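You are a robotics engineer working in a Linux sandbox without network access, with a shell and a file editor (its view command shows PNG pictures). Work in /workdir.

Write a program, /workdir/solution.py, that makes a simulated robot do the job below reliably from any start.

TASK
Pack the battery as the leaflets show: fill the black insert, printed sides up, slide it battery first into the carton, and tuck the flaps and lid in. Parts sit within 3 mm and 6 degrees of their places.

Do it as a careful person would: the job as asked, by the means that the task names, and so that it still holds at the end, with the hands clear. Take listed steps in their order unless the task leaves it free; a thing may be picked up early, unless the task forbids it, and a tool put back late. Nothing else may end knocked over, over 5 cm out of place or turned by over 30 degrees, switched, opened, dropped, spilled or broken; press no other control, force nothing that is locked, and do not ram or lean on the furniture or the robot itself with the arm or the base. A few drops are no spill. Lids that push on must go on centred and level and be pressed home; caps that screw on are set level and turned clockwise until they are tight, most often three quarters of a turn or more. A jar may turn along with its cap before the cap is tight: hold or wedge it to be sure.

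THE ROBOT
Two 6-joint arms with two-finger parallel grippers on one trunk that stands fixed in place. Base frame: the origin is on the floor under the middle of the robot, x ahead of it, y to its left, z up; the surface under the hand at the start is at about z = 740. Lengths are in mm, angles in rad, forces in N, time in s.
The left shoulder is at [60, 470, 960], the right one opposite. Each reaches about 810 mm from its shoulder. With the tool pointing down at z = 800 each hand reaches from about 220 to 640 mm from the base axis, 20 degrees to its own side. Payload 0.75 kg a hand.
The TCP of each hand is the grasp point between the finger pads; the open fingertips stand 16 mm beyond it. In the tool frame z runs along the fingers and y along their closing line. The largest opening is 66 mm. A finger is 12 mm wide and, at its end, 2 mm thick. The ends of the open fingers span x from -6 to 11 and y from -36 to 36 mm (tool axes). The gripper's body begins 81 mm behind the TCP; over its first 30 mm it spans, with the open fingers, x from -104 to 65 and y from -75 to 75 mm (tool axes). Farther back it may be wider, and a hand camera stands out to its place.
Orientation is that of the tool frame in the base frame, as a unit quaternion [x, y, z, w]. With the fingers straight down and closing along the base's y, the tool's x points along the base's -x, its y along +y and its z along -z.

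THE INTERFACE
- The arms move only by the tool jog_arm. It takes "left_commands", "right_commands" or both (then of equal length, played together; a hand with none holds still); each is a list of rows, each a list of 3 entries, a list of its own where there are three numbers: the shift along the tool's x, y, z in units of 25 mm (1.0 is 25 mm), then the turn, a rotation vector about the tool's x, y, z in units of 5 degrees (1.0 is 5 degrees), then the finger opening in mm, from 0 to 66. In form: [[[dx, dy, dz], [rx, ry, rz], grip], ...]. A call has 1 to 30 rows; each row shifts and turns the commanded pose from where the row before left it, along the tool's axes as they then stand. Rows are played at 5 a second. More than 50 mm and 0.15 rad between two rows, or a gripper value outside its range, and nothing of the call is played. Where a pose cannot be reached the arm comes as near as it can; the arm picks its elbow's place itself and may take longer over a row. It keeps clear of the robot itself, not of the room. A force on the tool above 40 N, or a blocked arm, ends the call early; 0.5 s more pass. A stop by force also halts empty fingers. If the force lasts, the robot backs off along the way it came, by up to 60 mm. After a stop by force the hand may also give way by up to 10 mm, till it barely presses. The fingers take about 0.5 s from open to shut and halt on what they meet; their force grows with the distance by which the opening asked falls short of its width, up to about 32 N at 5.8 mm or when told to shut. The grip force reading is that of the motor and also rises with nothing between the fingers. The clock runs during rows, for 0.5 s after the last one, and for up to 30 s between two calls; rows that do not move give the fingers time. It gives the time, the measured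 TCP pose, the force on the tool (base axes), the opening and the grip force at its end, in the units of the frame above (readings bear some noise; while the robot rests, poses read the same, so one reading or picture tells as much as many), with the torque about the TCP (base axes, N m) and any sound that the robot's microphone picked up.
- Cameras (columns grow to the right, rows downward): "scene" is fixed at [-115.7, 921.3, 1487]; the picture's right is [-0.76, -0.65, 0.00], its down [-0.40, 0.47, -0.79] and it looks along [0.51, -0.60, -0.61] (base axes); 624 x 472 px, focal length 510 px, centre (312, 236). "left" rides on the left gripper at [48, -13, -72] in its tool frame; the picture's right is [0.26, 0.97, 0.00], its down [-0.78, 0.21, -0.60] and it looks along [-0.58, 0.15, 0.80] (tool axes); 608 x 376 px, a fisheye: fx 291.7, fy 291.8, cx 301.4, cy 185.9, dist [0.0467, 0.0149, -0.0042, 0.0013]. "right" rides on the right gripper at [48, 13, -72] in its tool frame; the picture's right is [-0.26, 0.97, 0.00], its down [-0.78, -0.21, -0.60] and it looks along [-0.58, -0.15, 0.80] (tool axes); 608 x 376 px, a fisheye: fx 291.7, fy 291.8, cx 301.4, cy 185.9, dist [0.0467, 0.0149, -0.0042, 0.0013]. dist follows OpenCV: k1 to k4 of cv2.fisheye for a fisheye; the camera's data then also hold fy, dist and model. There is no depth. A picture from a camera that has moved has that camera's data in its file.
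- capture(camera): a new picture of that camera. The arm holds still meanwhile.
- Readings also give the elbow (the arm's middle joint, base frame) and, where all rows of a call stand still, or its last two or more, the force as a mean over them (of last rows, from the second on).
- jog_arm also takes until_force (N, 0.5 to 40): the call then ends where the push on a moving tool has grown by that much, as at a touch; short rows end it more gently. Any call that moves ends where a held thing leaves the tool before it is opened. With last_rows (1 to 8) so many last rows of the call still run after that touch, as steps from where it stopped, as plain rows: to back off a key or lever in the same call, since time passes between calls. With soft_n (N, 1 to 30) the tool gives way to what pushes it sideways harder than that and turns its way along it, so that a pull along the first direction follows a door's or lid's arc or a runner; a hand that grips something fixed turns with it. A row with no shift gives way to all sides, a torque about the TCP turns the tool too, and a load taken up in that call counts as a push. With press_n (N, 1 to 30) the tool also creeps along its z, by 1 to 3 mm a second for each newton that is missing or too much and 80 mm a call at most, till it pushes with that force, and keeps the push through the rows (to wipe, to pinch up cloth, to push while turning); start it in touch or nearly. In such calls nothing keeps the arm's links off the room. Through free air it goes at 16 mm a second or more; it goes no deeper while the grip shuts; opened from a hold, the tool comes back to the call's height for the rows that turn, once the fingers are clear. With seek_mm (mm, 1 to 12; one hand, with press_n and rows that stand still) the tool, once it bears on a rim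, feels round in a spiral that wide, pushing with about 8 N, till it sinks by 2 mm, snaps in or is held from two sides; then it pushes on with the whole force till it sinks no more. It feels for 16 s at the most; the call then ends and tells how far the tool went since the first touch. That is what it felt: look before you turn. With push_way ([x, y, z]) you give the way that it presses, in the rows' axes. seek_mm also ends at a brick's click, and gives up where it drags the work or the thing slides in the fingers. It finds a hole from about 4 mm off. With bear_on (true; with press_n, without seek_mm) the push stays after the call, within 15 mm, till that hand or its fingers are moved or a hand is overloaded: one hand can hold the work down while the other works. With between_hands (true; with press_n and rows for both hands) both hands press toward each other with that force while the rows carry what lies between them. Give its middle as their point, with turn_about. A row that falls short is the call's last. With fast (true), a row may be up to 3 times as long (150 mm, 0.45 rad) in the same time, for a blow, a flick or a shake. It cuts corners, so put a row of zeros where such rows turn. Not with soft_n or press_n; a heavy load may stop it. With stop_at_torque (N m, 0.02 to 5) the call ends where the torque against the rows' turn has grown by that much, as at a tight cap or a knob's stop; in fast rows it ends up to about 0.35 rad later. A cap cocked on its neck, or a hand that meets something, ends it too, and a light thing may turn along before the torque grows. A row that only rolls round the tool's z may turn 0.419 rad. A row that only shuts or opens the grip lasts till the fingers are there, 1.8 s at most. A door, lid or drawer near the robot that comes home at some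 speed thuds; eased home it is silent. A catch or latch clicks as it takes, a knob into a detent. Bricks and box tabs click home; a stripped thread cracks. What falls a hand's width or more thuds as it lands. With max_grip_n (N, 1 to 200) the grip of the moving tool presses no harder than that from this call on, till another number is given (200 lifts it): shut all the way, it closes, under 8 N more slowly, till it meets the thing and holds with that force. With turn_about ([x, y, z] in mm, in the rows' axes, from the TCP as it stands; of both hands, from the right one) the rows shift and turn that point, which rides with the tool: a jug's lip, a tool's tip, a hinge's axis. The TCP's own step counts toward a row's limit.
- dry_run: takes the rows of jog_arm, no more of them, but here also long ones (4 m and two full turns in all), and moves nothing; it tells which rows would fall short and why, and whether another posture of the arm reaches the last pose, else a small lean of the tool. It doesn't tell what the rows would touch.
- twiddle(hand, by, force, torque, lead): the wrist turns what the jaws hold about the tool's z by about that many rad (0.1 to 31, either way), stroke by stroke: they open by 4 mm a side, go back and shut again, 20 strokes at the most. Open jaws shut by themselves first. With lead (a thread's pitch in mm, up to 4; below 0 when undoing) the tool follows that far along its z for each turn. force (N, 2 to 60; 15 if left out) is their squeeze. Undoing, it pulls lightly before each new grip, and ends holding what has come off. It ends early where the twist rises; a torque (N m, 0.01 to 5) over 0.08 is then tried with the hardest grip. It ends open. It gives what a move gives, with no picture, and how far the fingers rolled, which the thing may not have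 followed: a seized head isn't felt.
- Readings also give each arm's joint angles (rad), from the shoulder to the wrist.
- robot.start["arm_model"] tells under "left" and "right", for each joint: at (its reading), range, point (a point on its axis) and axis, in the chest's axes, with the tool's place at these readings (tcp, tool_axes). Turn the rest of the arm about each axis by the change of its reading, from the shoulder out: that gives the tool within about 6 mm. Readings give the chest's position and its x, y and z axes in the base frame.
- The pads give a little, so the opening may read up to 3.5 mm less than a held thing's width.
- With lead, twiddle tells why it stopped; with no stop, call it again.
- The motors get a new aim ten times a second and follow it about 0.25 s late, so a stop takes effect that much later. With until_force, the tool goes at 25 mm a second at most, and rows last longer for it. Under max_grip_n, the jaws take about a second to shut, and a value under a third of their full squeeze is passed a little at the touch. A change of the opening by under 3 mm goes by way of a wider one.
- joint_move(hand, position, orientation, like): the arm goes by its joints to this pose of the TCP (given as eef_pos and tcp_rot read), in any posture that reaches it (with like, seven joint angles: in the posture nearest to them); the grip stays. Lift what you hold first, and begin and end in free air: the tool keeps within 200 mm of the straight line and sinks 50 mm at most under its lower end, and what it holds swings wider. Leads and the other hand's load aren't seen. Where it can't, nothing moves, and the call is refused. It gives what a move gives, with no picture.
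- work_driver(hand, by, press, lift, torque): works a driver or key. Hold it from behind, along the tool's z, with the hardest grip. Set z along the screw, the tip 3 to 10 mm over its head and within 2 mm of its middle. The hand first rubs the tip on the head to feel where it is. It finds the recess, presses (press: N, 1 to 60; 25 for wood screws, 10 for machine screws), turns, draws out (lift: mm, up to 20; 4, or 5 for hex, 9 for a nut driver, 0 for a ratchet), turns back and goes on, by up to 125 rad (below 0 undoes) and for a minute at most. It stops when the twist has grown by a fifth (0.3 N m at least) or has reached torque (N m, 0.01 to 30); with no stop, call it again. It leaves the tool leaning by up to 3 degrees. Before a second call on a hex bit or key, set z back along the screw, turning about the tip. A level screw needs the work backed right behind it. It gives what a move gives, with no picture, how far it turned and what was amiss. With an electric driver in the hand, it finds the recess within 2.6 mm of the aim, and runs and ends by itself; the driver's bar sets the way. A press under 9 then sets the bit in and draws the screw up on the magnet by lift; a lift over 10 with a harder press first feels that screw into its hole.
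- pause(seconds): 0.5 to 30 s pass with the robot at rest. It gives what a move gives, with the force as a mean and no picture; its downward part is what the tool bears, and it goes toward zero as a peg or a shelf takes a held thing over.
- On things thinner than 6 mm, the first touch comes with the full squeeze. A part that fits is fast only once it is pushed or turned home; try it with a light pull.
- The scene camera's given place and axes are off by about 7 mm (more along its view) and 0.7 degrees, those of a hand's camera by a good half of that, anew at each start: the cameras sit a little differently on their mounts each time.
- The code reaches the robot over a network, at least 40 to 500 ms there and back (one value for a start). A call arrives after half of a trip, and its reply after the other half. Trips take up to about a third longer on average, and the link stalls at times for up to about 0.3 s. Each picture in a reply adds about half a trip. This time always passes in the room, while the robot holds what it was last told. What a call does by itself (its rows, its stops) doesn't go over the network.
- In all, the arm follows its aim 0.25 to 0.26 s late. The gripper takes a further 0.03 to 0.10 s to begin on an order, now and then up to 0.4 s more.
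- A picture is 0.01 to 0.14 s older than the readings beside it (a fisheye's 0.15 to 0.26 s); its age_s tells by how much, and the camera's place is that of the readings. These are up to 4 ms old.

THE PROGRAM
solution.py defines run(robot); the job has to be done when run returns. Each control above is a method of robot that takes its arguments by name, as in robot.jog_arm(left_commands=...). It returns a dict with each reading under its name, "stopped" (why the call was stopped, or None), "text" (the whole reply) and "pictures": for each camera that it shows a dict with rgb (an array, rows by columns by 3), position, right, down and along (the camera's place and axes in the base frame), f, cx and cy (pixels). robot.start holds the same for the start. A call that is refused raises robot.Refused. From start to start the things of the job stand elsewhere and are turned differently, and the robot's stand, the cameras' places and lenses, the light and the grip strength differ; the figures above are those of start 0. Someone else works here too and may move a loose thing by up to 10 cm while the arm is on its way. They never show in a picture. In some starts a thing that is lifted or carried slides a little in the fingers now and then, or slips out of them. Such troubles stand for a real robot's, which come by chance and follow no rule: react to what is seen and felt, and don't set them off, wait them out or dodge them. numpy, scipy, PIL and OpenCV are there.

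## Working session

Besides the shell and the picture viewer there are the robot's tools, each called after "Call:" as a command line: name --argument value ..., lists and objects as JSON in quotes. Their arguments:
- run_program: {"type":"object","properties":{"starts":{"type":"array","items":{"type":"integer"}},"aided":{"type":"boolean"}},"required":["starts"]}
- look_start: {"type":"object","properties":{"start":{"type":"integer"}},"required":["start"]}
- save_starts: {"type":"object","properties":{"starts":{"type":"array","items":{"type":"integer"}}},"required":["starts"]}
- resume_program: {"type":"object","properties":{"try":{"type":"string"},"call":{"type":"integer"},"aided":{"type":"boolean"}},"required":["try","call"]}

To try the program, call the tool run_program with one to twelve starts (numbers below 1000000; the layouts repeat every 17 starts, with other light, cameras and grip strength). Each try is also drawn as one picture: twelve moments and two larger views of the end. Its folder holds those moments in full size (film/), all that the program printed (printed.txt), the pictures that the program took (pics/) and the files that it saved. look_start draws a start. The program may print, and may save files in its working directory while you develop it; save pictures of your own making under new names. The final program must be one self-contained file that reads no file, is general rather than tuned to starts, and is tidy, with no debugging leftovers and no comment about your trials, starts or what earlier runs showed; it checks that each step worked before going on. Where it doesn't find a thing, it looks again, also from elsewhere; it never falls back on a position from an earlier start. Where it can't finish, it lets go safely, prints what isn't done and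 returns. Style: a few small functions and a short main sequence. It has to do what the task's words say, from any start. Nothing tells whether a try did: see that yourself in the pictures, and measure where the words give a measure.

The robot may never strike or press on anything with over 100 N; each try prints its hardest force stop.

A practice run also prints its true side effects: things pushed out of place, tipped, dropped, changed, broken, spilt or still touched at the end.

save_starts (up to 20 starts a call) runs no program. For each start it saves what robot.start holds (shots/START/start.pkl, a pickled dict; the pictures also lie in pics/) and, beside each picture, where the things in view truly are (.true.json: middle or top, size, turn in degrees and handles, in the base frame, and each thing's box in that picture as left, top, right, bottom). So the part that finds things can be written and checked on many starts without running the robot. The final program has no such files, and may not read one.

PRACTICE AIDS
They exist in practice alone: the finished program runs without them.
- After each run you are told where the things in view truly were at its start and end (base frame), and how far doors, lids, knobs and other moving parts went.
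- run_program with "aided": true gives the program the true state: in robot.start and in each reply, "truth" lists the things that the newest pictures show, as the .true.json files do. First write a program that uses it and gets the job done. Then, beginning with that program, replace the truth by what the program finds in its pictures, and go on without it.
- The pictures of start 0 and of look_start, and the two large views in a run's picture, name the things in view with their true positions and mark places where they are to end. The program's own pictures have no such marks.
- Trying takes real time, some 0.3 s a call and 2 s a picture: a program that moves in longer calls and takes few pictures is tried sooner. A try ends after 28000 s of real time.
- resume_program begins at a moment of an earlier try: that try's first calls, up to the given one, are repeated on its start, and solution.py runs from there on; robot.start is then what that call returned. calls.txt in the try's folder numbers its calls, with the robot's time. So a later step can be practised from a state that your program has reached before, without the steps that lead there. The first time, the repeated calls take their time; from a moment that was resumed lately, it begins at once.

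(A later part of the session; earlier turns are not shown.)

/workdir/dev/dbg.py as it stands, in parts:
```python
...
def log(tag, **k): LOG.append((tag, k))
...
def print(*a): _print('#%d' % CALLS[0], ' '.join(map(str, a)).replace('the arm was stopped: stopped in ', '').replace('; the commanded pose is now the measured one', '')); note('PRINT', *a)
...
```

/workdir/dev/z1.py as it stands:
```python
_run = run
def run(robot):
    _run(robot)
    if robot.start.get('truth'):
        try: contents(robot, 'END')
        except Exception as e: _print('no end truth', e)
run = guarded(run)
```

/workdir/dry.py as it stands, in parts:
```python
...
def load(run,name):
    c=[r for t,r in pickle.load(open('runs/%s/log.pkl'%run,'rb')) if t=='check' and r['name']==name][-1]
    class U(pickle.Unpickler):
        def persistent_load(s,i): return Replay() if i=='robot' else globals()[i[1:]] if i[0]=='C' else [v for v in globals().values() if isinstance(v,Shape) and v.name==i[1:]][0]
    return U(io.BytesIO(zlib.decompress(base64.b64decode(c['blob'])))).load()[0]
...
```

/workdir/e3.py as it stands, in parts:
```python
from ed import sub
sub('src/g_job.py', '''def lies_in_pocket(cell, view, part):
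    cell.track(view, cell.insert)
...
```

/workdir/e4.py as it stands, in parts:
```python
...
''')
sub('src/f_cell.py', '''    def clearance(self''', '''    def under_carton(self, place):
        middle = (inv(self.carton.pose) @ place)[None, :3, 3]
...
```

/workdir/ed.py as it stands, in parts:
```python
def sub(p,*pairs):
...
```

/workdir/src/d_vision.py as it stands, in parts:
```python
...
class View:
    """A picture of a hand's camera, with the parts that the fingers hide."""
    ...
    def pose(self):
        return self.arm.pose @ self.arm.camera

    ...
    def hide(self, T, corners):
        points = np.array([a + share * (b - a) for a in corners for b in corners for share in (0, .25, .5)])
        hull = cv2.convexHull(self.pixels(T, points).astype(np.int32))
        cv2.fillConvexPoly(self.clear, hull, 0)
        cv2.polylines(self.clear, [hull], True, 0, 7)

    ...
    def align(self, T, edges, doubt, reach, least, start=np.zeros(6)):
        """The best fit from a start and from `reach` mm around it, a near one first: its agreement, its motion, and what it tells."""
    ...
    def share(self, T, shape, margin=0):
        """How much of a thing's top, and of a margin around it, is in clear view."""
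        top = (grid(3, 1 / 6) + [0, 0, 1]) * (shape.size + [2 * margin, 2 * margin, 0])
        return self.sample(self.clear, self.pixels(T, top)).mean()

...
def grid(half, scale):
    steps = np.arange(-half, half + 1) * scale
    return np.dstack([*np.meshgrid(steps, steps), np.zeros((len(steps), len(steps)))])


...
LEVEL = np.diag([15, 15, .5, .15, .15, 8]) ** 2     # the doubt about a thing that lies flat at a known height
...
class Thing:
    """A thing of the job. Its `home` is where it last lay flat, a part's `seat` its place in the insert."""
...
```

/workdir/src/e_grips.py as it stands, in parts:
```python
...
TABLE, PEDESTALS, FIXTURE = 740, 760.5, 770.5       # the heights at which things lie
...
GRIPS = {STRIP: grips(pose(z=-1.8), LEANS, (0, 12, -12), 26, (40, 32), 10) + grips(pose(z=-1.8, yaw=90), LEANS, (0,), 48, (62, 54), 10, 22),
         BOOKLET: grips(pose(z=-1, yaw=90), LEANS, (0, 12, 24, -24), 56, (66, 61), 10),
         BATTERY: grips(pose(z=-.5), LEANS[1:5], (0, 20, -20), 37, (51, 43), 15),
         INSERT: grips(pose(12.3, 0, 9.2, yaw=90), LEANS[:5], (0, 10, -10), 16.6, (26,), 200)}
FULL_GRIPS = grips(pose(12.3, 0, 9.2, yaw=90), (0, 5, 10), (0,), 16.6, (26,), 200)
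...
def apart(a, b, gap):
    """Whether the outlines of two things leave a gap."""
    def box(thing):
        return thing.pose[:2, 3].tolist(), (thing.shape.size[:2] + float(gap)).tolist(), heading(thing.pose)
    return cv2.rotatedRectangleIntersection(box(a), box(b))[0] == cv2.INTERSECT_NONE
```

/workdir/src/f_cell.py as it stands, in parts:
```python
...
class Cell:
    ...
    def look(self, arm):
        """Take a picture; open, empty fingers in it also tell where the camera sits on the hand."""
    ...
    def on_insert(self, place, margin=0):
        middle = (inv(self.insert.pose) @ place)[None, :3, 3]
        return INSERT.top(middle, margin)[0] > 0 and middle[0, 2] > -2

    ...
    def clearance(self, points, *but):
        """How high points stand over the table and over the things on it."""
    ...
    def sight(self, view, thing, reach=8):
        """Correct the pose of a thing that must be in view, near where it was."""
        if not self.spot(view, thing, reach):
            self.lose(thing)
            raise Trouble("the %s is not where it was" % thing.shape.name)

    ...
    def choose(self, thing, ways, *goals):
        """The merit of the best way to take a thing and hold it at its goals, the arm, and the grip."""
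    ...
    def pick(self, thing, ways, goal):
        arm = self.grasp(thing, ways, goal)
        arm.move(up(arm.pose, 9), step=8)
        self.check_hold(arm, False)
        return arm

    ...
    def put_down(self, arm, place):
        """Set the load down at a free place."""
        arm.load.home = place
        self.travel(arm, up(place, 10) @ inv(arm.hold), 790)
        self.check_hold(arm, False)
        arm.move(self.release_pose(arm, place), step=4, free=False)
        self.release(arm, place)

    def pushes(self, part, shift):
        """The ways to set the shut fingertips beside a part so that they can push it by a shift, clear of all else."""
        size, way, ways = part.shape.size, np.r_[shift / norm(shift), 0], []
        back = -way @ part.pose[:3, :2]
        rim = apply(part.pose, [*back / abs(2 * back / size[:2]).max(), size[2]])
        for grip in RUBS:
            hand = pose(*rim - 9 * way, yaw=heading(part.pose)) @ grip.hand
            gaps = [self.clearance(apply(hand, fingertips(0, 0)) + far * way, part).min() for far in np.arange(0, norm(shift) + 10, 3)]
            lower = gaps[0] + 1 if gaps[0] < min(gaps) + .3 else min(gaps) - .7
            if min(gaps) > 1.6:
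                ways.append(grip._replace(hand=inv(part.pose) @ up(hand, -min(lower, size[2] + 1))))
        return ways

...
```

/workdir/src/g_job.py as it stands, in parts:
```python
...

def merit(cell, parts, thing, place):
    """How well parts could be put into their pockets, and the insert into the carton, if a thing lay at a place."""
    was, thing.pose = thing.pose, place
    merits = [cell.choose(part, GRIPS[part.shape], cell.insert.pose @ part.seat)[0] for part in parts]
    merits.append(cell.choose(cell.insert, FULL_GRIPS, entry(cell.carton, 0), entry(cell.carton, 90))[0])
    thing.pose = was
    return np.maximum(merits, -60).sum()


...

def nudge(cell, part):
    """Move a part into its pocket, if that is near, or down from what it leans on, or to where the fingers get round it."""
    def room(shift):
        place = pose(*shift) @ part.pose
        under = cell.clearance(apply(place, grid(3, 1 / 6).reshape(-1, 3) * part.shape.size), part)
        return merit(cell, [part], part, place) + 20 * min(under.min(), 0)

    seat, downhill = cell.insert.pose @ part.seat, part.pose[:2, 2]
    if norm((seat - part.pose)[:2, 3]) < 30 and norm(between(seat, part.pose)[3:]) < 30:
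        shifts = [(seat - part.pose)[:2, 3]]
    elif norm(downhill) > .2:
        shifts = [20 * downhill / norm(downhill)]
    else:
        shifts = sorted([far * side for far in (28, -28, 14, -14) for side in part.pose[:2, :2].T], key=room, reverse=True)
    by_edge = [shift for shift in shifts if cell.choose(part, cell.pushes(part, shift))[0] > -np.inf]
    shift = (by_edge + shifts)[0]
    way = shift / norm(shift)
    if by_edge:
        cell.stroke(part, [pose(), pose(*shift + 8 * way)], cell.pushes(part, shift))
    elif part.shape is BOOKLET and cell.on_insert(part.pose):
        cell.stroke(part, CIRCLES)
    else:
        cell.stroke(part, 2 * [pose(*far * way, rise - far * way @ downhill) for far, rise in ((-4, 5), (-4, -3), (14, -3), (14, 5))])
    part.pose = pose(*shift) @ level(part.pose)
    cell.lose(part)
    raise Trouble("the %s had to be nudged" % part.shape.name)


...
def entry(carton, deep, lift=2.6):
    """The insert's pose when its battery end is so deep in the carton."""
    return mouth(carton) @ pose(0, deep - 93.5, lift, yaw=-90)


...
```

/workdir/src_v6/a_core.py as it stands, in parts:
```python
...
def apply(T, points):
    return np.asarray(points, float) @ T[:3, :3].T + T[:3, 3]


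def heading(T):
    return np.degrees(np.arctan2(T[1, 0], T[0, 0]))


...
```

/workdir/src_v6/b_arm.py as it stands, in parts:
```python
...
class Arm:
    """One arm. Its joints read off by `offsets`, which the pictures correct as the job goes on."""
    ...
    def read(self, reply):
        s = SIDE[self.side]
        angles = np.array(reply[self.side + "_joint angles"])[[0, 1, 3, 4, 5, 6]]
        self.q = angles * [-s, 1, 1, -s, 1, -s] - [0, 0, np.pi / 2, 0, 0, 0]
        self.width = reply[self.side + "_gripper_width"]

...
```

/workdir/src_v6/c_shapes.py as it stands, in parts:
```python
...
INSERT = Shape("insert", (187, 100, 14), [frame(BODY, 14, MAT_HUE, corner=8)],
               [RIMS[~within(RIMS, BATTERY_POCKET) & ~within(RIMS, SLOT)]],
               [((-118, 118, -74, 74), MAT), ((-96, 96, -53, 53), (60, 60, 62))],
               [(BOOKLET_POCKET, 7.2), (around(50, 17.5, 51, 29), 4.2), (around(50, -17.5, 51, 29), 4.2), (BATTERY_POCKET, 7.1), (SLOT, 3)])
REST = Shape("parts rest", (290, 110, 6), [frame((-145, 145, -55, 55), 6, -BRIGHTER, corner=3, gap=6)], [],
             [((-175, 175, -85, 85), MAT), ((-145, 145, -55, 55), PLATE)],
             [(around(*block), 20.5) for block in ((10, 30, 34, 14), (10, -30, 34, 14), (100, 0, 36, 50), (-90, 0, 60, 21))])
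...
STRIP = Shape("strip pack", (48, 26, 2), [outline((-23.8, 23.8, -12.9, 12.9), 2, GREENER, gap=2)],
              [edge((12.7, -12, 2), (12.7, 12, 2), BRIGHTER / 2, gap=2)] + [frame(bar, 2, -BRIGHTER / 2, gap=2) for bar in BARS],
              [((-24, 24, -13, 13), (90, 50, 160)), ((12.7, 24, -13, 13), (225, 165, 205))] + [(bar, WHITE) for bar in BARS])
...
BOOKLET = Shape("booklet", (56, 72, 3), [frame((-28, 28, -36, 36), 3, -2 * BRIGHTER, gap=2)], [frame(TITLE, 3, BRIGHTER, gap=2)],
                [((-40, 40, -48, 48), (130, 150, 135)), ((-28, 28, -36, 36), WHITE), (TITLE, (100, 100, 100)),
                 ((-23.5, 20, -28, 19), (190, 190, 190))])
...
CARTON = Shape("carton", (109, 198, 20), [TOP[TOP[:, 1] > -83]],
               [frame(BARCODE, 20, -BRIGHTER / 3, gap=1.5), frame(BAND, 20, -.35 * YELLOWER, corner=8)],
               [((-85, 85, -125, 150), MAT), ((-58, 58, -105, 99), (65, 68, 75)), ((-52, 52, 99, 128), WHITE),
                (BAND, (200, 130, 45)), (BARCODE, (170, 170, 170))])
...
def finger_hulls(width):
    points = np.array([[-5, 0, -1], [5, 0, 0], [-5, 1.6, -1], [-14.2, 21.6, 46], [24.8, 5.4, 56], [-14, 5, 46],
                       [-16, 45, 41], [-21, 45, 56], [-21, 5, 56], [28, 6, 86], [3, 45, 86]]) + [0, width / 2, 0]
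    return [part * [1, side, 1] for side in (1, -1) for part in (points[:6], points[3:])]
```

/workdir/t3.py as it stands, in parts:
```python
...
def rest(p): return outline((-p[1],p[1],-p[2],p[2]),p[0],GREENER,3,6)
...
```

```bash
cd /workdir && cat > e5.py <<'EOF'
from ed import sub
sub('src/g_job.py', ('def merit(', 'def nudge('), '''def merit(cell, parts, things, shift):
    """How well parts could be put into their pockets, and the insert into the carton, if some things were shifted."""
    places = [thing.pose for thing in things]
    for thing in things:
        thing.pose = shift @ thing.pose
    merits = [cell.choose(part, GRIPS[part.shape], cell.insert.pose @ part.seat)[0] for part in parts]
    merits.append(cell.choose(cell.insert, FULL_GRIPS, entry(cell.carton, 0), entry(cell.carton, 90))[0])
    for thing, place in zip(things, places):
        thing.pose = place
    return np.maximum(merits, -60).sum()


def set_out_insert(cell, parts):
    """Bring the insert to where it is out of the way of these parts and their pockets are within easy reach, unless it lies well."""
    def worth(place):
        return merit(cell, parts, [insert, *riders], place @ inv(was))

    def handling(place):
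        return cell.choose(insert, GRIPS[INSERT], place)[0]

    insert, was, riders = cell.insert, cell.insert.pose, [part for part in parts if cell.on_insert(part.pose)]
    places = [cell.rest.pose @ pose(along, -aside) for aside in (190, 150, 120) for along in range(-150, 101, 50)]
    places = [pose(*place[:2, 3], TABLE, yaw=heading(place)) for place in places if apart(Thing(INSERT, place), cell.carton, 80)
              and all(part in riders or apart(Thing(INSERT, place), part, 5) for part in parts)]
    best = max(places, default=insert.home, key=lambda place: worth(place) + handling(place))
    lies_well = (worth(was) > worth(best) - (20 if insert.grips_tried else 8)
                 and abs(heading(was) + 90) < 30 and insert.doubt is LEVEL and apart(insert, cell.carton, 45))
    if not lies_well and handling(best) > -np.inf:
        arm = cell.pick(insert, GRIPS[INSERT], best)
        cell.put_down(arm, best)
        for part in riders:
            part.pose = best @ inv(was) @ part.pose
        cell.sight(cell.look(arm), insert)


''', '''        place = pose(*shift) @ part.pose
        under = cell.clearance(apply(place, grid(3, 1 / 6).reshape(-1, 3) * part.shape.size), part)
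        return merit(cell, [part], part, place) + 20 * min(under.min(), 0)
''', '''        under = cell.clearance(apply(pose(*shift) @ part.pose, grid(3, 1 / 6).reshape(-1, 3) * part.shape.size), part)
        return merit(cell, [part], [part], pose(*shift)) + 20 * min(under.min(), 0)
''', 'pose(*shift + 8 * way)', 'pose(*shift + 12 * way)', 'for far in (28, -28, 14, -14)', 'for far in (28, -28, 12, -12)')
sub('src/f_cell.py', 'np.arange(0, norm(shift) + 10, 3)', 'np.arange(0, norm(shift) + 14, 3)')
EOF
python3 e5.py; grep -n "merit(" src/*.py dev/z*.py dev/dbg.py | cut -c1-140
cat > t49.py <<'EOF'
# old vs new agreement with glare rule, on logged booklet / carton / rest fits
exec(open("dry.py").read().split("PATH=[]")[0])
import sys
for d in sys.argv[1:]:
    L=pickle.load(open('runs/%s/log.pkl'%d,'rb'));pic=None;out={}
    SH={s.name:s for s in (REST,STRIP,BOOKLET,CARTON)};seen=set()
    for t,r in L:
        if t=='pic': pic=r
        if t=='fit' and r['shape'] in SH and pic['width']>60 and (pic['call'],r['shape']) not in seen and pic['call']<200:
            seen.add((pic['call'],r['shape']))
            arm=Arm(Rb,pic['side']);arm.camera=pic['camera'];v=View(arm,pic['picture'])
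            for h in finger_hulls(pic['width']): v.hide(inv(arm.camera),h)
            if v.share(r['T'],SH[r['shape']])<.3: continue
            f,tw,_=v.align(r['T'],SH[r['shape']].edges,LEVEL+np.diag([0,0,3,.3,.3,0])**2,8,45)
            out.setdefault(r['shape'],[]).append('%d%s:%.2f%s'%(pic['call'],pic['side'][0],f,'' if norm(tw[:3])<1.5 else str(tw.round(1))))
    for k in ('booklet',): print(d,k,*out.get(k,[]))
EOF
python3 t49.py 070_start64 062_start42 062_start43 062_start48
```

```text
src/g_job.py:58:def merit(cell, parts, things, shift):
src/g_job.py:73:        return merit(cell, parts, [insert, *riders], place @ inv(was))
src/g_job.py:97:        return merit(cell, [part], [part], pose(*shift)) + 20 * min(under.min(), 0)
070_start64 booklet 12l:1.00 152r:0.72 161l:1.00 166r:0.72 175l:1.00 180r:0.72 189l:1.00 194r:0.72
062_start42 booklet 14l:1.00 121r:1.00 123r:0.99 146r:1.00
062_start43 booklet 16l:1.00 164r:1.00 166r:0.97 183r:0.99
062_start48 booklet 19l:1.00 166l:0.99 168l:0.98 195l:1.00 197l:0.99 199l:0.97
```

```bash
cd /workdir && ls && wc -l src/* && cat build.py && cat z1.py && cat z2.py
```

```text
bench.py
build.py
dev
drops.py
dry.py
e1.py
e2.py
e3.py
e4.py
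e5.py
ed.py
fake.py
fin.py
final_063.py
fit_fing.py
fit_fing2.py
fit_ins.py
fit_ins0.py
fit_sag.py
fl.py
gr.py
hp.py
hp2.py
ip.py
jq.py
kinerr.py
lid.py
mf.py
mont.py
multi.py
noise.py
notes.py
off.py
pics
rb.py
rect0.py
runs
sf.py
shots
show.py
showfit.py
sj.py
solution.py
src
src_v1
src_v2
src_v3
src_v4
src_v5
src_v6
st.py
start0
summ.py
t1.py
t10.py
t11.py
t12.py
t13.py
t14.py
t15.py
t16.py
t17.py
t18.py
t19.py
t2.py
t20.py
t21.py
t22.py
t23.py
t24.py
t25.py
t26.py
t27.py
t28.py
t29.py
t3.py
t30.py
t31.py
t32.py
t4.py
t40.py
t41.py
t42.py
t43.py
t44.py
t45.py
t46.py
t47.py
t48.py
t49.py
t5.py
t6.py
t7.py
t8.py
t9.py
tools.py
tr.py
trh.py
v
ver.py
  114 src/a_core.py
  115 src/b_arm.py
  110 src/c_shapes.py
  214 src/d_vision.py
   55 src/e_grips.py
  313 src/f_cell.py
  325 src/g_job.py
   25 src/h_main.py
 1271 total
# build.py main.py [run checkpoint]  -> solution.py with hooks;  build.py final -> clean program
import sys,glob,pickle
s=''.join(open(f).read() for f in sorted(glob.glob('src/*.py')))
if sys.argv[1]!='final':
    s+=open('dev/dbg.py').read()
    if len(sys.argv)>2:
        c=[r for t,r in pickle.load(open('runs/%s/log.pkl'%sys.argv[2],'rb')) if t=='check' and r['name']==sys.argv[3]][-1]
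        s+='RESUME = (%d, "%s")\n'%(c['call'],c['blob']);print('resume at call',c['call'])
    s+=open('dev/'+sys.argv[1]).read()
open('solution.py','w').write(s.rstrip()+'\n');compile(s,'solution.py','exec')cat: z1.py: No such file or directory
```

```bash
cd /workdir && cat dev/z1.py dev/z2.py dev/dbg.py; cat src/a_core.py src/b_arm.py src/c_shapes.py
```

```text
_run = run
def run(robot):
    _run(robot)
    if robot.start.get('truth'):
        try: contents(robot, 'END')
        except Exception as e: _print('no end truth', e)
run = guarded(run)
# deliberate drops, to practise recovery
RNG = [None]; ARMED = [None]; DONE = set(); CHANCE = .6
_travel = Cell.travel
def _tr(self, arm, target, *a):
    if arm.load is not None:
        key = (id(arm.load), self.parts[-1].seated)
        if key not in DONE:
            DONE.add(key)
            if RNG[0].random() < CHANCE: ARMED[0] = arm
    try: _travel(self, arm, target, *a)
    finally: ARMED[0] = None
Cell.travel = _tr
_follow2 = Arm.follow
def _f2(self, path, *a, **k):
    if ARMED[0] is not self: return _follow2(self, path, *a, **k)
    ARMED[0] = None; n = max(1, int(len(path) * RNG[0].uniform(.1, .95)))
    _follow2(self, path[:n], *a, **k)
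    grip = self.grip; self.grip = min(66, self.width + 6); self.send([self.aim] * 3); self.grip = grip; self.send([self.aim] * 4)
    raise Trouble('DROP %s at %s' % (self.load.shape.name, self.pose[:3, 3].round()))
Arm.follow = _f2
_persist2 = persist
def persist(cell, step, tries): return _persist2(cell, step, tries + 8 * (step is load_carton))
_run = run
def run(robot):
    RNG[0] = np.random.default_rng(int(abs(np.sum(robot.start['left_eef_pos'])) * 1000 + abs(robot.start['left_wrist_force'][0]) * 10))
    _run(robot)
run = guarded(run)


# ================= development hooks
import pickle as _pickle, time as _time
np.set_printoptions(precision=2, suppress=True, linewidth=200)
LOG = []
def log(tag, **k): LOG.append((tag, k))
def dump(): _pickle.dump(LOG, open('log.pkl', 'wb'))
_follow = Arm.follow
def _f(self, path, *a, **k):
    q0 = self.q; trim = self.trim.copy()
    try: _follow(self, path, *a, **k)
    finally: log('follow', side=self.side, q0=q0, path=np.array(path)[-3:], n=len(path), aim=self.aim, q=self.q, trim=trim, free=(a[0] if a else k.get('free', True)), load=self.load is not None, call=CALLS[0])
Arm.follow = _f
CALLS = [0]; TRUTH = {}; LAST = {}
class Spy:
    def __init__(s, robot):
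        s.r = robot; s.start = robot.start; s.Refused = robot.Refused; s.take(robot.start)
    def take(s, r):
        seen = {}
        for t in r.get('truth') or []: seen.setdefault(t['name'], []).append(t)
        TRUTH.update(seen); LAST['r'] = r
    def __getattr__(s, name):
        def call(**k):
            CALLS[0] += 1
            r = getattr(s.r, name)(**k); s.take(r)
            if name != 'capture':
                extra = [l for l in r['text'].split('\n') if 'reach' in l or not any(l.startswith(w) for w in ('time', 'left', 'right', 'chest', 'stop'))]
                if extra or r['stopped']: note(name, (r['stopped'] or '')[:75], extra)
                log('call', name=name, call=CALLS[0], text=r['text'])
            return r
        return call
def snap(arm, tag=''):
    r = arm.robot.capture(camera=arm.side)
    log('pic', what=tag, side=arm.side, picture=r['pictures'][arm.side], q=arm.q, width=arm.width, truth=r.get('truth'), call=CALLS[0], offsets=arm.offsets)


import base64 as _b64, zlib as _zl, io as _io
RESUME = None
class _P(_pickle.Pickler):
    def persistent_id(s, o):
        if isinstance(o, Spy): return 'robot'
        if isinstance(o, Shape): return 'S' + o.name
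        for n in ('LEVEL', 'ASTRAY', 'TIPPED'):
            if o is globals()[n]: return 'C' + n
        if isinstance(o, type) and o.__name__ in ('Cell', 'Arm', 'Thing', 'Belief', 'Job'): return 'C' + o.__name__
def checkpoint(tag, *state):
    f = _io.BytesIO(); _P(f).dump(state); log('check', name=tag, call=CALLS[0], blob=_b64.b64encode(_zl.compress(f.getvalue())).decode()); print('checkpoint', tag, CALLS[0])
def restore(robot):
    class U(_pickle.Unpickler):
        def persistent_load(s, i):
            return robot if i == 'robot' else globals()[i[1:]] if i[0] == 'C' else [v for v in globals().values() if isinstance(v, Shape) and v.name == i[1:]][0]
    CALLS[0] = RESUME[0]
    return U(_io.BytesIO(_zl.decompress(_b64.b64decode(RESUME[1])))).load()
def guarded(f):
    def run(robot):
        try: f(Spy(robot))
        finally: dump()
    return run
_look = Cell.look
def _l(self, arm, *a, **k):
    v = _look(self, arm, *a, **k)
    log('pic', what=TAG[0], side=arm.side, picture=v.lens, q=arm.q, width=arm.width, truth=LAST['r'].get('truth'), call=CALLS[0], offsets=arm.offsets, camera=arm.camera, hand=arm.pose)
    return v
Cell.look = _l; TAG = ['']
def angles():
    T = LAST['r'].get('truth') or []
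    f = lambda n: ' '.join('%.0f' % t['now'] for t in sorted([t for t in T if t['name'] == n], key=lambda t: t['pivot'][0]))
    return 'flaps %s lid %s tongue %s' % (f('dust flap'), f('carton lid'), f('tuck tongue'))

NAMES = {'insert': 'pocket insert', 'parts rest': 'parts rest', 'strip pack': 'adhesive strip pack', 'booklet': 'warranty booklet', 'battery': 'replacement battery', 'carton': 'open battery carton'}
NOTES = []
def note(*a):
    s = ' '.join(str(v) for v in a); log('note', text=s, call=CALLS[0])
    if VERBOSE: print('#%d' % CALLS[0], s)
VERBOSE = False
def eul(T): return np.r_[T[:3, 3], Rotation.from_matrix(T[:3, :3]).as_euler('xyz', degrees=True)]
_align = View.align
def _a(self, T, edges, *a):
    r = _align(self, T, edges, *a); LAST['T'] = T @ motion(r[1])
    *_, way, shows = self.feel_edges(LAST['T'], edges, 2); LAST['fit'] = (r[1], r[0], (shows & (abs(way) < 1.3)).sum(), shows.sum()); return r
View.align = _a
_track = Cell.track
def _t(self, view, thing, *a, **k):
    ok = _track(self, view, thing, *a, **k); f = LAST['fit']
    if f[3] > 20: note('track', view.arm.side[0], thing.shape.name, ok, '%.2f %d/%d' % f[1:], f[0])
    log('fit', call=CALLS[0], shape=thing.shape.name, T=LAST['T'], ok=ok)
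    return ok
Cell.track = _t
_hold = Cell.check_hold
def _h(self, arm, *a):
    try: return _hold(self, arm, *a)
    finally:
        f = LAST['fit']; log('fit', call=CALLS[0], shape=arm.load.shape.name, T=LAST['T'], ok=True)
        note('hold', arm.load.shape.name, 'w %.1f' % arm.width, '%.2f %d/%d' % f[1:], f[0], 'hand', eul(inv(arm.hold)))
Cell.check_hold = _h
_grasp = Cell.grasp
def _gr(self, thing, *a):
    TAG[0] = thing.shape.name[:3]; arm = _grasp(self, thing, *a)
    note('GRASP', arm.side, thing.shape.name, 'level' if thing.doubt is LEVEL else 'astray', eul(thing.pose), 'grip', eul(thing.grips_tried[-1]), 'got', eul(inv(arm.hold))[:3]); return arm
Cell.grasp = _gr
_adopt = Cell.adopt
def _ad(self, view, thing, place):
    r = _adopt(self, view, thing, place)
    if thing.lost: note('ADOPT', thing.shape.name, r, eul(place), '->', eul(thing.pose), 'level' if thing.doubt is LEVEL else 'astray')
    return r
Cell.adopt = _ad
_letgo = Cell.let_go
def _lg(self):
    _letgo(self); N['trouble'] = N.get('trouble', 0) + 1; checkpoint_quiet('trouble%d' % N['trouble'], self)
Cell.let_go = _lg; N = {}
_fill = fill
def fill(cell, part): checkpoint_quiet('fill%d' % cell.parts.index(part), cell); _fill(cell, part)
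_start = bring_to_mouth
def bring_to_mouth(cell): checkpoint_quiet('start_insert', cell); return _start(cell)
_tail = take_tail
def take_tail(cell): checkpoint_quiet('take_tail', cell); return _tail(cell)
_settle = Arm.settle
def _s(self, target, *a, **k):
    n = CALLS[0]; _settle(self, target, *a, **k); note('settle', CALLS[0] - n, (self.pose - target)[:3, 3], between(target, self.pose)[3:])
Arm.settle = _s
_fingers = Arm.fingers
def _g(self, *a, **k):
    p = self.pose; _fingers(self, *a, **k); note('fingers', a, 'w %.1f' % self.width, (self.pose - p)[:3, 3], 'F', LAST['r'].get(self.side + '_grasp_force'))
Arm.fingers = _g
_persist = persist
def persist(cell, step, tries):
    TAG[0] = step.__name__[:5]; checkpoint_quiet(step.__name__, cell)
    return _persist(cell, step, tries)
def checkpoint_quiet(tag, *state):
    f = _io.BytesIO(); _P(f).dump(state); log('check', name=tag, call=CALLS[0], blob=_b64.b64encode(_zl.compress(f.getvalue())).decode())
_misfit = lies_in_pocket
def lies_in_pocket(cell, view, part):
    r = _misfit(cell, view, part); note('misfit', part.shape.name, r, LAST['fit'][0], '%.2f %d/%d' % LAST['fit'][1:]); log('fit', call=CALLS[0], shape=part.shape.name, T=LAST['T'], ok=r); return r
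_band = white_band
def white_band(cell):
    r = _band(cell); note('band', r); return r
_slide = slide_in
def slide_in(cell, arm, depth):
    n = CALLS[0]; r = _slide(cell, arm, depth); note('slide', depth, CALLS[0] - n, eul(inv(entry(cell.carton, depth, 2.4)) @ arm.pose @ arm.hold)); return r
_print = print
def print(*a): _print('#%d' % CALLS[0], ' '.join(map(str, a)).replace('the arm was stopped: stopped in ', '').replace('; the commanded pose is now the measured one', '')); note('PRINT', *a)
def truth(robot, tag=''):
    T = robot.capture(camera='scene')['truth'] + robot.capture(camera='left')['truth']
    d = {t['name']: t for t in T}
    _print(tag, *['%s %s y%s t%s z%s' % (n.split()[-1], d[n]['centre'], d[n]['yaw'], d[n]['tilt'], d[n]['foot_top_z']) for n in ('pocket insert', 'open battery carton') if n in d])
def contents(robot, tag=''):
    T = robot.capture(camera='scene')['truth'] + robot.capture(camera='left')['truth']
    T = list({(t['name'], tuple(t['centre'])): t for t in T if t['name'] in ('pocket insert', 'adhesive strip pack', 'warranty booklet', 'replacement battery')}.values())
    i = [t for t in T if t['name'] == 'pocket insert'][0]; P = inv(pose(*i['centre'][:2], i['centre'][2] - 7, yaw=i['yaw']))
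    _print(tag, 'insert', i['centre'], i['yaw'], i['tilt'], *['| %s %s y%d t%d' % (t['name'].split()[1][:4], apply(P, t['centre']).round(), t['yaw'] - i['yaw'], t['tilt']) for t in T if t is not i])
"""Packs a phone battery: fills the insert, slides it into the carton and shuts the carton.

Poses are 4x4 matrices in mm; their angles are in degrees, the joints' in rad. A hand's frame
lies midway between its fingertips, with z up along the fingers, y along their closing line
and the camera on the -x side. A thing's frame lies in the middle of its underside.
"""
import itertools
from collections import namedtuple
from contextlib import suppress

import cv2
import numpy as np
from numpy.linalg import inv, norm
from scipy.signal import fftconvolve
from scipy.spatial.transform import Rotation


class Trouble(Exception):
    """A step that could not be done."""


# ---------------------------------------------------------------- poses

def pose(x=0, y=0, z=0, roll=0, pitch=0, yaw=0):
    T = np.eye(4)
    T[:3, :3] = Rotation.from_euler("xyz", [roll, pitch, yaw], degrees=True).as_matrix()
    T[:3, 3] = x, y, z
    return T


def motion(twist):
    """The pose of a shift and a rotation vector."""
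    T = np.eye(4)
    T[:3, :3] = Rotation.from_rotvec(twist[3:], degrees=True).as_matrix()
    T[:3, 3] = twist[:3]
    return T


def between(A, B):
    """The shift and rotation vector that lead from pose A to pose B, in A's axes."""
    T = inv(A) @ B
    return np.r_[T[:3, 3], Rotation.from_matrix(T[:3, :3]).as_rotvec(degrees=True)]


def apply(T, points):
    return np.asarray(points, float) @ T[:3, :3].T + T[:3, 3]


def heading(T):
    return np.degrees(np.arctan2(T[1, 0], T[0, 0]))


def level(T):
    return pose(*T[:3, 3], yaw=heading(T))


def up(T, height):
    return pose(z=height) @ T


# ---------------------------------------------------------------- the arms' geometry

SIDE = {"left": 1, "right": -1}
UPPER_ARM, FOREARM = np.array([59.55, 0, 300]), 300
JOINTS = [((0, 0, 0), 2), ((0, 0, 0), 1), (UPPER_ARM, 1), ((FOREARM, 0, 0), 0), ((0, 0, 0), 1), ((0, 0, 0), 0)]
LOWEST, HIGHEST = np.array([[-2.9, -1.7, -1.15, -2.9, .12, -3], [2.9, 1.18, 1.48, 2.9, 2.16, 3]])
TIPS = pose(215.8, 0, -3.1, pitch=-90)      # the hand's frame, from the wrist
TCP = pose(3.1, 0, 16, pitch=180)           # the robot's tool frame, from the hand's


def shoulder(side):
    return pose(60, 470 * SIDE[side], 960)


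def links(side, q):
    """The frames of the six joints and, last, of the hand."""
    frames = [shoulder(side)]
    for (place, axis), angle in zip(JOINTS, q):
        frames.append(frames[-1] @ motion(np.r_[place, np.eye(3)[axis] * np.degrees(angle)]))
    return frames[1:] + [frames[-1] @ TIPS]


def joints(side, hand):
    """The joint angles of a hand pose; beyond reach the arm is stretched toward it."""
    wrist = inv(shoulder(side)) @ hand @ inv(TIPS)
    x, y, z = wrist[:3, 3]
    waist, out, span, upper = np.arctan2(y, x), np.hypot(x, y), norm([x, y, z]), norm(UPPER_ARM)
    rise = np.arctan2(z, out) + np.arccos(min((upper**2 + span**2 - FOREARM**2) / (2 * upper * span), 1))
    lift = np.arctan2(UPPER_ARM[2], UPPER_ARM[0]) - rise
    droop = -np.arctan2(z - upper * np.sin(rise), out - upper * np.cos(rise))
    M = Rotation.from_euler("ZY", [waist, droop]).as_matrix().T @ wrist[:3, :3]
    return np.array([waist, lift, droop - lift, np.arctan2(M[1, 0], -M[2, 0]),
                     np.arccos(np.clip(M[0, 0], -1, 1)), np.arctan2(M[0, 1], M[0, 2])])


def jacobian(side, q, frame):
    """How a frame that rides on the hand moves, in its own axes, for each joint."""
    columns = []
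    for link, (_, axis) in zip(links(side, q), JOINTS):
        seen = inv(frame) @ link
        columns.append(np.r_[np.cross(seen[:3, 3], seen[:3, axis]), np.degrees(seen[:3, axis])])
    return np.array(columns).T


def sag_and_friction(side, q):
    """How far each joint's aim must lead it to bear the arm's weight, and to get it moving."""
    frames = links(side, q)
    lever = np.array([[np.cross(link[:3, axis], frames[k][:3, 3] - link[:3, 3])[2] for k in (2, 3, 6)]
                      for link, (_, axis) in zip(frames, JOINTS)])
    weight = np.array([[0, 0, 0], [.014, .027, .011], [0, .008, .0245], [0, 0, .022], [0, 0, .022], [0, 0, 0]])
    sag = (lever * weight).sum(1)
    return sag / 1000, np.array([4.5, 1.6 + .53 * abs(sag[1]), 5.8, .5, .5, 3.5]) / 1000


# ---------------------------------------------------------------- moving

class Arm:
    """One arm. Its joints read off by `offsets`, which the pictures correct as the job goes on."""

    def __init__(self, robot, side):
        self.robot, self.side, s = robot, side, SIDE[side]
        self.offsets = np.zeros(6)
        self.trim = np.zeros((2, 6))
        self.camera = TCP @ pose(48, -12.8 * s, -71.8)
        self.camera[:3, :3] = TCP[:3, :3] @ Rotation.from_matrix(np.transpose(
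            [[.2562 * s, .9666, 0], [-.7755, .2056 * s, -.5968], [-.577, .1527 * s, .8024]])).as_matrix()
        self.camera_doubt = np.diag([3, 3, 4, .25, .25, .25]) ** 2
        self.grip, self.travel, self.calibrated = 66, 0, side == "left"
        self.load, self.hold = None, None           # the thing in the hand, and its pose there
        self.read(robot.start)
        self.aim = self.q

    def read(self, reply):
        s = SIDE[self.side]
        angles = np.array(reply[self.side + "_joint angles"])[[0, 1, 3, 4, 5, 6]]
        self.q = angles * [-s, 1, 1, -s, 1, -s] - [0, 0, np.pi / 2, 0, 0, 0]
        self.width = reply[self.side + "_gripper_width"]

    def correct(self, change):
        self.offsets = self.offsets + change

    @property
    def pose(self):
        return links(self.side, self.q + self.offsets)[-1]

    def solve(self, target):
        return joints(self.side, target) - self.offsets

    def slack(self, *targets):
        """How far the joints stay from their ends at these poses; below zero one is out of reach."""
        q = np.array([self.solve(target) for target in targets])
        return np.minimum(q - LOWEST, HIGHEST - q).min()

    def jump(self, target):
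        """Go through free air by the joints; this also sets the robot's aim to a known pose."""
        self.aim = self.solve(target)
        tool = links(self.side, self.aim)[-1] @ TCP
        self.travel += norm(between(self.pose, target)[:3])
        self.read(self.robot.joint_move(hand=self.side, position=tool[:3, 3].tolist(),
                                        orientation=Rotation.from_matrix(tool[:3, :3]).as_quat().tolist()))

    def send(self, aims, **options):
        """Play joint aims as rows, with more rows where a step is too long."""
        tools = [links(self.side, self.aim)[-1] @ TCP]
        for aim in aims:
            size = norm(between(tools[-1], links(self.side, aim)[-1] @ TCP) / [40, 40, 40, 7.5, 7.5, 7.5])
            tools += [links(self.side, q)[-1] @ TCP for q in np.linspace(self.aim, aim, 2 + int(size))[1:]]
            self.aim = aim
        steps = [between(a, b) for a, b in zip(tools, tools[1:])]
        rows = [[(step[:3] / 25).tolist(), (step[3:] / 5).tolist(), self.grip] for step in steps]
        for chunk in np.array_split(np.arange(len(rows)), 1 + (len(rows) - 1) // 30):
            reply = self.robot.jog_arm(**{self.side + "_commands": [rows[i] for i in chunk]}, **options)
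            self.read(reply)
            if reply["stopped"] or "out of reach" in reply["text"]:
                self.aim = self.q + sag_and_friction(self.side, self.q)[0]
                raise Trouble("the arm was stopped: %s" % (reply["stopped"] or "out of reach"))

    def follow(self, path, free=True):
        """Go through joint readings, each joint led by its sag and friction, and end at ease."""
        aims, at, way = [], self.q, np.zeros(6)
        for q in path:
            way = np.where(abs(q - at) > 6e-4, np.sign(q - at), way)
            at = np.where(abs(q - at) > 6e-4, q, at)
            sag, friction = sag_and_friction(self.side, q)
            aims.append(q + sag + self.trim[0] + way * (friction + self.trim[1]))
        self.send(aims + 2 * aims[-1:] + [q + sag + self.trim[0]])
        miss = np.clip(path[-1] - self.q, -.01, .01) * free
        self.trim = np.clip(self.trim + [.2 * miss * abs(way), .04 * miss * way], [[-.005], [-.002]], [[.005], [.002]])

    def move(self, *targets, step=25, free=True):
        """Move the fingertips in straight lines, by about `step` mm a row."""
        if self.slack(*targets) < -.02:
            raise Trouble("a place is out of the arm's reach")
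        path, start = [self.q], self.pose
        for target in targets:
            first, last = path[-1] + self.offsets, joints(self.side, target)
            length = max(norm(between(start, target)[:3]), 220 * abs(last - first).max())
            for share in .5 - .5 * np.cos(np.linspace(0, np.pi, 2 + int(1.4 * length / step))[1:]):
                hand = links(self.side, first + share * (last - first))[-1]
                hand[:3, 3] = start[:3, 3] + share * (target - start)[:3, 3]
                path.append(self.solve(hand).clip(LOWEST, HIGHEST))
            start, self.travel = target, self.travel + length
        self.follow(path[1:], free)

    def settle(self, target, within=.3):
        """Bring the fingertips to a place: to its height with the whole arm, the rest of the way with the wrist."""
        for _ in range(8):
            if (abs(target - self.pose)[:3, 3] < [2, 2, .6]).all() and norm(between(target, self.pose)[3:]) < .8:
                break
            self.follow([self.solve(target)])
        if norm((target - self.pose)[:3, 3]) > 5:
            raise Trouble("the hand has met something")
        for _ in range(10):
            miss = (target - self.pose)[:2, 3]
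            if abs(miss).max() < within:
                break
            sway = (self.pose[:3, :3] @ jacobian(self.side, self.q, self.pose)[:3])[:2, 3:5]
            self.send([self.aim + np.r_[0, 0, 0, np.linalg.solve(sway, .6 * miss), 0]])

    def holds(self):
        """Whether something keeps the fingers from shutting as far as they were told."""
        self.send([self.aim] * 3)
        return self.width > self.grip + 2

    def fingers(self, opening, force=200, rows=3):
        self.grip = float(np.clip(opening, 0, 66))
        self.send([self.aim] * rows, max_grip_n=force)


# ---------------------------------------------------------------- what the things look like

RED, GREEN, BLUE, MAT_HUE = np.eye(4)               # the layers of a picture in which edges are sought
GREENER, YELLOWER, BRIGHTER = (GREEN - RED / 2 - BLUE / 2) / 45, (RED - BLUE) / 50, (RED + GREEN + BLUE) / 150
MAT, PLATE, WHITE, BLACK = (60, 135, 75), (185, 188, 188), (225, 225, 225), (35, 35, 38)


def edge(a, b, contrast, facing=(0, 0, 1), gap=3):
    """Points along an edge. To its right, the colour grows along `contrast`; it shows toward `facing`."""
    a, b = np.array(a, float), np.array(b, float)
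    count = max(2, int(norm(b - a) / gap))
    return np.array([np.r_[a + share * (b - a), (b - a) / norm(b - a), contrast, facing]
                     for share in (np.arange(count) + .5) / count])


def frame(box, z, contrast, side=0, lean=1, corner=1, gap=3):
    """The four edges of a level rectangle; they show from outside (side 1), inside (-1) or above (0)."""
    x0, x1, y0, y1 = box
    corners = np.array([[x0, y0, z], [x1, y0, z], [x1, y1, z], [x0, y1, z]], float)
    edges = []
    for a, b in zip(corners, np.roll(corners, -1, 0)):
        along = (b - a) / norm(b - a)
        facing = side * np.cross(along, [0, 0, 1]) + [0, 0, lean]
        edges.append(edge(a + corner * along, b - corner * along, contrast, facing, gap))
    return np.vstack(edges)


def outline(box, height, contrast, corner=1, gap=3):
    """A block's silhouette: its far upper and its near lower edges."""
    return np.vstack([frame(box, height, contrast, -1, 0, corner, gap), frame(box, 0, contrast, 1, 0, corner, gap)])


def within(points, box):
    return ((points[..., :2] > box[::2]) & (points[..., :2] < box[1::2])).all(-1)


def around(x, y, length, width):
    return x - length / 2, x + length / 2, y - width / 2, y + width / 2


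class Shape:
    """A kind of thing: its size, outline and marks, a rough drawing to search for, and where its top is higher or lower."""

    def __init__(self, name, size, border, marks, drawing, relief=(), dark=False):
        self.name, self.size, self.drawing = name, np.array(size), drawing
        self.marks, self.edges = np.vstack(marks or border), np.vstack(border + marks)
        self.on_black = self.marks if dark else self.edges
        self.corners = np.array(list(itertools.product((-.5, .5), (-.5, .5), (0, 1)))) * size
        self.relief = [(around(0, 0, *size[:2]), size[2]), *relief]

    def top(self, points, margin=.8):
        """The height of the top at points, or near them if it is higher there."""
        heights = np.full(len(points), -99.)
        for box, height in self.relief:
            heights[within(points, box + np.array([-1, 1, -1, 1]) * (margin if height >= self.size[2] else -margin))] = height
        return heights


BOOKLET_POCKET, BATTERY_POCKET, SLOT = (20.6, 79.4, -37.7, 37.7), (-84.4, 4, -20.1, 20.1), (-53.6, -26.8, -40.8, 40.8)
RIMS = np.vstack([frame(box, 14, 3 * BRIGHTER, -1, -.2) for box in (BOOKLET_POCKET, BATTERY_POCKET, SLOT)])
BODY = -93.5, 93.5, -50, 50
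INSERT = Shape("insert", (187, 100, 14), [frame(BODY, 14, MAT_HUE, corner=8)],
               [RIMS[~within(RIMS, BATTERY_POCKET) & ~within(RIMS, SLOT)]],
               [((-118, 118, -74, 74), MAT), ((-96, 96, -53, 53), (60, 60, 62))],
               [(BOOKLET_POCKET, 7.2), (around(50, 17.5, 51, 29), 4.2), (around(50, -17.5, 51, 29), 4.2), (BATTERY_POCKET, 7.1), (SLOT, 3)])
REST = Shape("parts rest", (290, 110, 6), [frame((-145, 145, -55, 55), 6, -BRIGHTER, corner=3, gap=6)], [],
             [((-175, 175, -85, 85), MAT), ((-145, 145, -55, 55), PLATE)],
             [(around(*block), 20.5) for block in ((10, 30, 34, 14), (10, -30, 34, 14), (100, 0, 36, 50), (-90, 0, 60, 21))])
BARS = [(-21.3, 10.7, -9.9, -2.6), (-21.3, 10.7, 2.6, 9.9)]
STRIP = Shape("strip pack", (48, 26, 2), [outline((-23.8, 23.8, -12.9, 12.9), 2, GREENER, gap=2)],
              [edge((12.7, -12, 2), (12.7, 12, 2), BRIGHTER / 2, gap=2)] + [frame(bar, 2, -BRIGHTER / 2, gap=2) for bar in BARS],
              [((-24, 24, -13, 13), (90, 50, 160)), ((12.7, 24, -13, 13), (225, 165, 205))] + [(bar, WHITE) for bar in BARS])
TITLE = (-19.1, 18.6, 22.8, 31.3)
BOOKLET = Shape("booklet", (56, 72, 3), [frame((-28, 28, -36, 36), 3, -2 * BRIGHTER, gap=2)], [frame(TITLE, 3, BRIGHTER, gap=2)],
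                [((-40, 40, -48, 48), (130, 150, 135)), ((-28, 28, -36, 36), WHITE), (TITLE, (100, 100, 100)),
                 ((-23.5, 20, -28, 19), (190, 190, 190))])
RATING = -38.4, -.2, 6.3, 14.4
CELL, BOARD = outline((-42.5, 45, -18.2, 18.2), 4.6, BRIGHTER, gap=2), outline((0, 42.5, -17.8, 17.8), 3.4, BRIGHTER, gap=2)
BATTERY = Shape("battery", (86, 37, 4.6), [CELL[CELL[:, 0] < 27], BOARD[BOARD[:, 0] > 29]],
                [frame((-38.3, -19.4, 6.3, 14.5), 4.6, -BRIGHTER, gap=1.5), frame((-16.5, -.1, 6.3, 13.8), 4.6, -BRIGHTER, gap=1.5),
                 edge((-38, -15, 4.6), (-17, -15, 4.6), -2 * BRIGHTER, gap=2), edge((4, -15.2, 4.6), (19, -15.2, 4.6), -2 * BRIGHTER, gap=2),
                 frame((30, 34, -14.7, -7.7), 4.3, -BRIGHTER / 2 - YELLOWER / 2, corner=.5, gap=.7)],
                [((-43, 43, -18.5, 18.5), BLACK), (RATING, (130, 150, 170)), ((30, 43, -15, -7.5), (150, 110, 60)),
                 ((-38, -10, -1.5, 3.5), (80, 85, 90)), ((-38, 17, -10, -3), (55, 55, 60)), ((4, 19, -15, -11.5), (110, 120, 130)),
                 ((-38, -17, -15, -12), (80, 80, 85))], [((29, 45, -20, 20), 3.4)], dark=True)
BARCODE, BAND, TOP = (0, 48, 72, 92.2), (-54.5, 54.5, -99, -85.2), frame((-54.5, 54.5, -99, 99), 20, GREEN / 100, -1, 0, 3)
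CARTON = Shape("carton", (109, 198, 20), [TOP[TOP[:, 1] > -83]],
               [frame(BARCODE, 20, -BRIGHTER / 3, gap=1.5), frame(BAND, 20, -.35 * YELLOWER, corner=8)],
               [((-85, 85, -125, 150), MAT), ((-58, 58, -105, 99), (65, 68, 75)), ((-52, 52, 99, 128), WHITE),
                (BAND, (200, 130, 45)), (BARCODE, (170, 170, 170))])


def finger_edges(width):
    """The edges of the fingers that stand out against the table, in the hand's frame."""
    edges = []
    for side in (1, -1):
        tip, heel, back, knuckle, root = (np.array(
            [[-4.8, 0, -.5], [4.8, 0, .3], [-4.8, 1.54, -.75], [-14.2, 21.6, 46], [24.8, 5.45, 56]])
            + [0, width / 2, 0]) * [1, side, 1]
        for a, b, first, last in ((tip, heel, .1, .9), (back, knuckle, .6, .03), (heel, root, .03, .8)):
            edges.append(edge(a + first * (b - a), a + last * (b - a), side * GREEN / 50, gap=1.6))
    return np.vstack(edges)


def finger_hulls(width):
    points = np.array([[-5, 0, -1], [5, 0, 0], [-5, 1.6, -1], [-14.2, 21.6, 46], [24.8, 5.4, 56], [-14, 5, 46],
                       [-16, 45, 41], [-21, 45, 56], [-21, 5, 56], [28, 6, 86], [3, 45, 86]]) + [0, width / 2, 0]
    return [part * [1, side, 1] for side in (1, -1) for part in (points[:6], points[3:])]
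```

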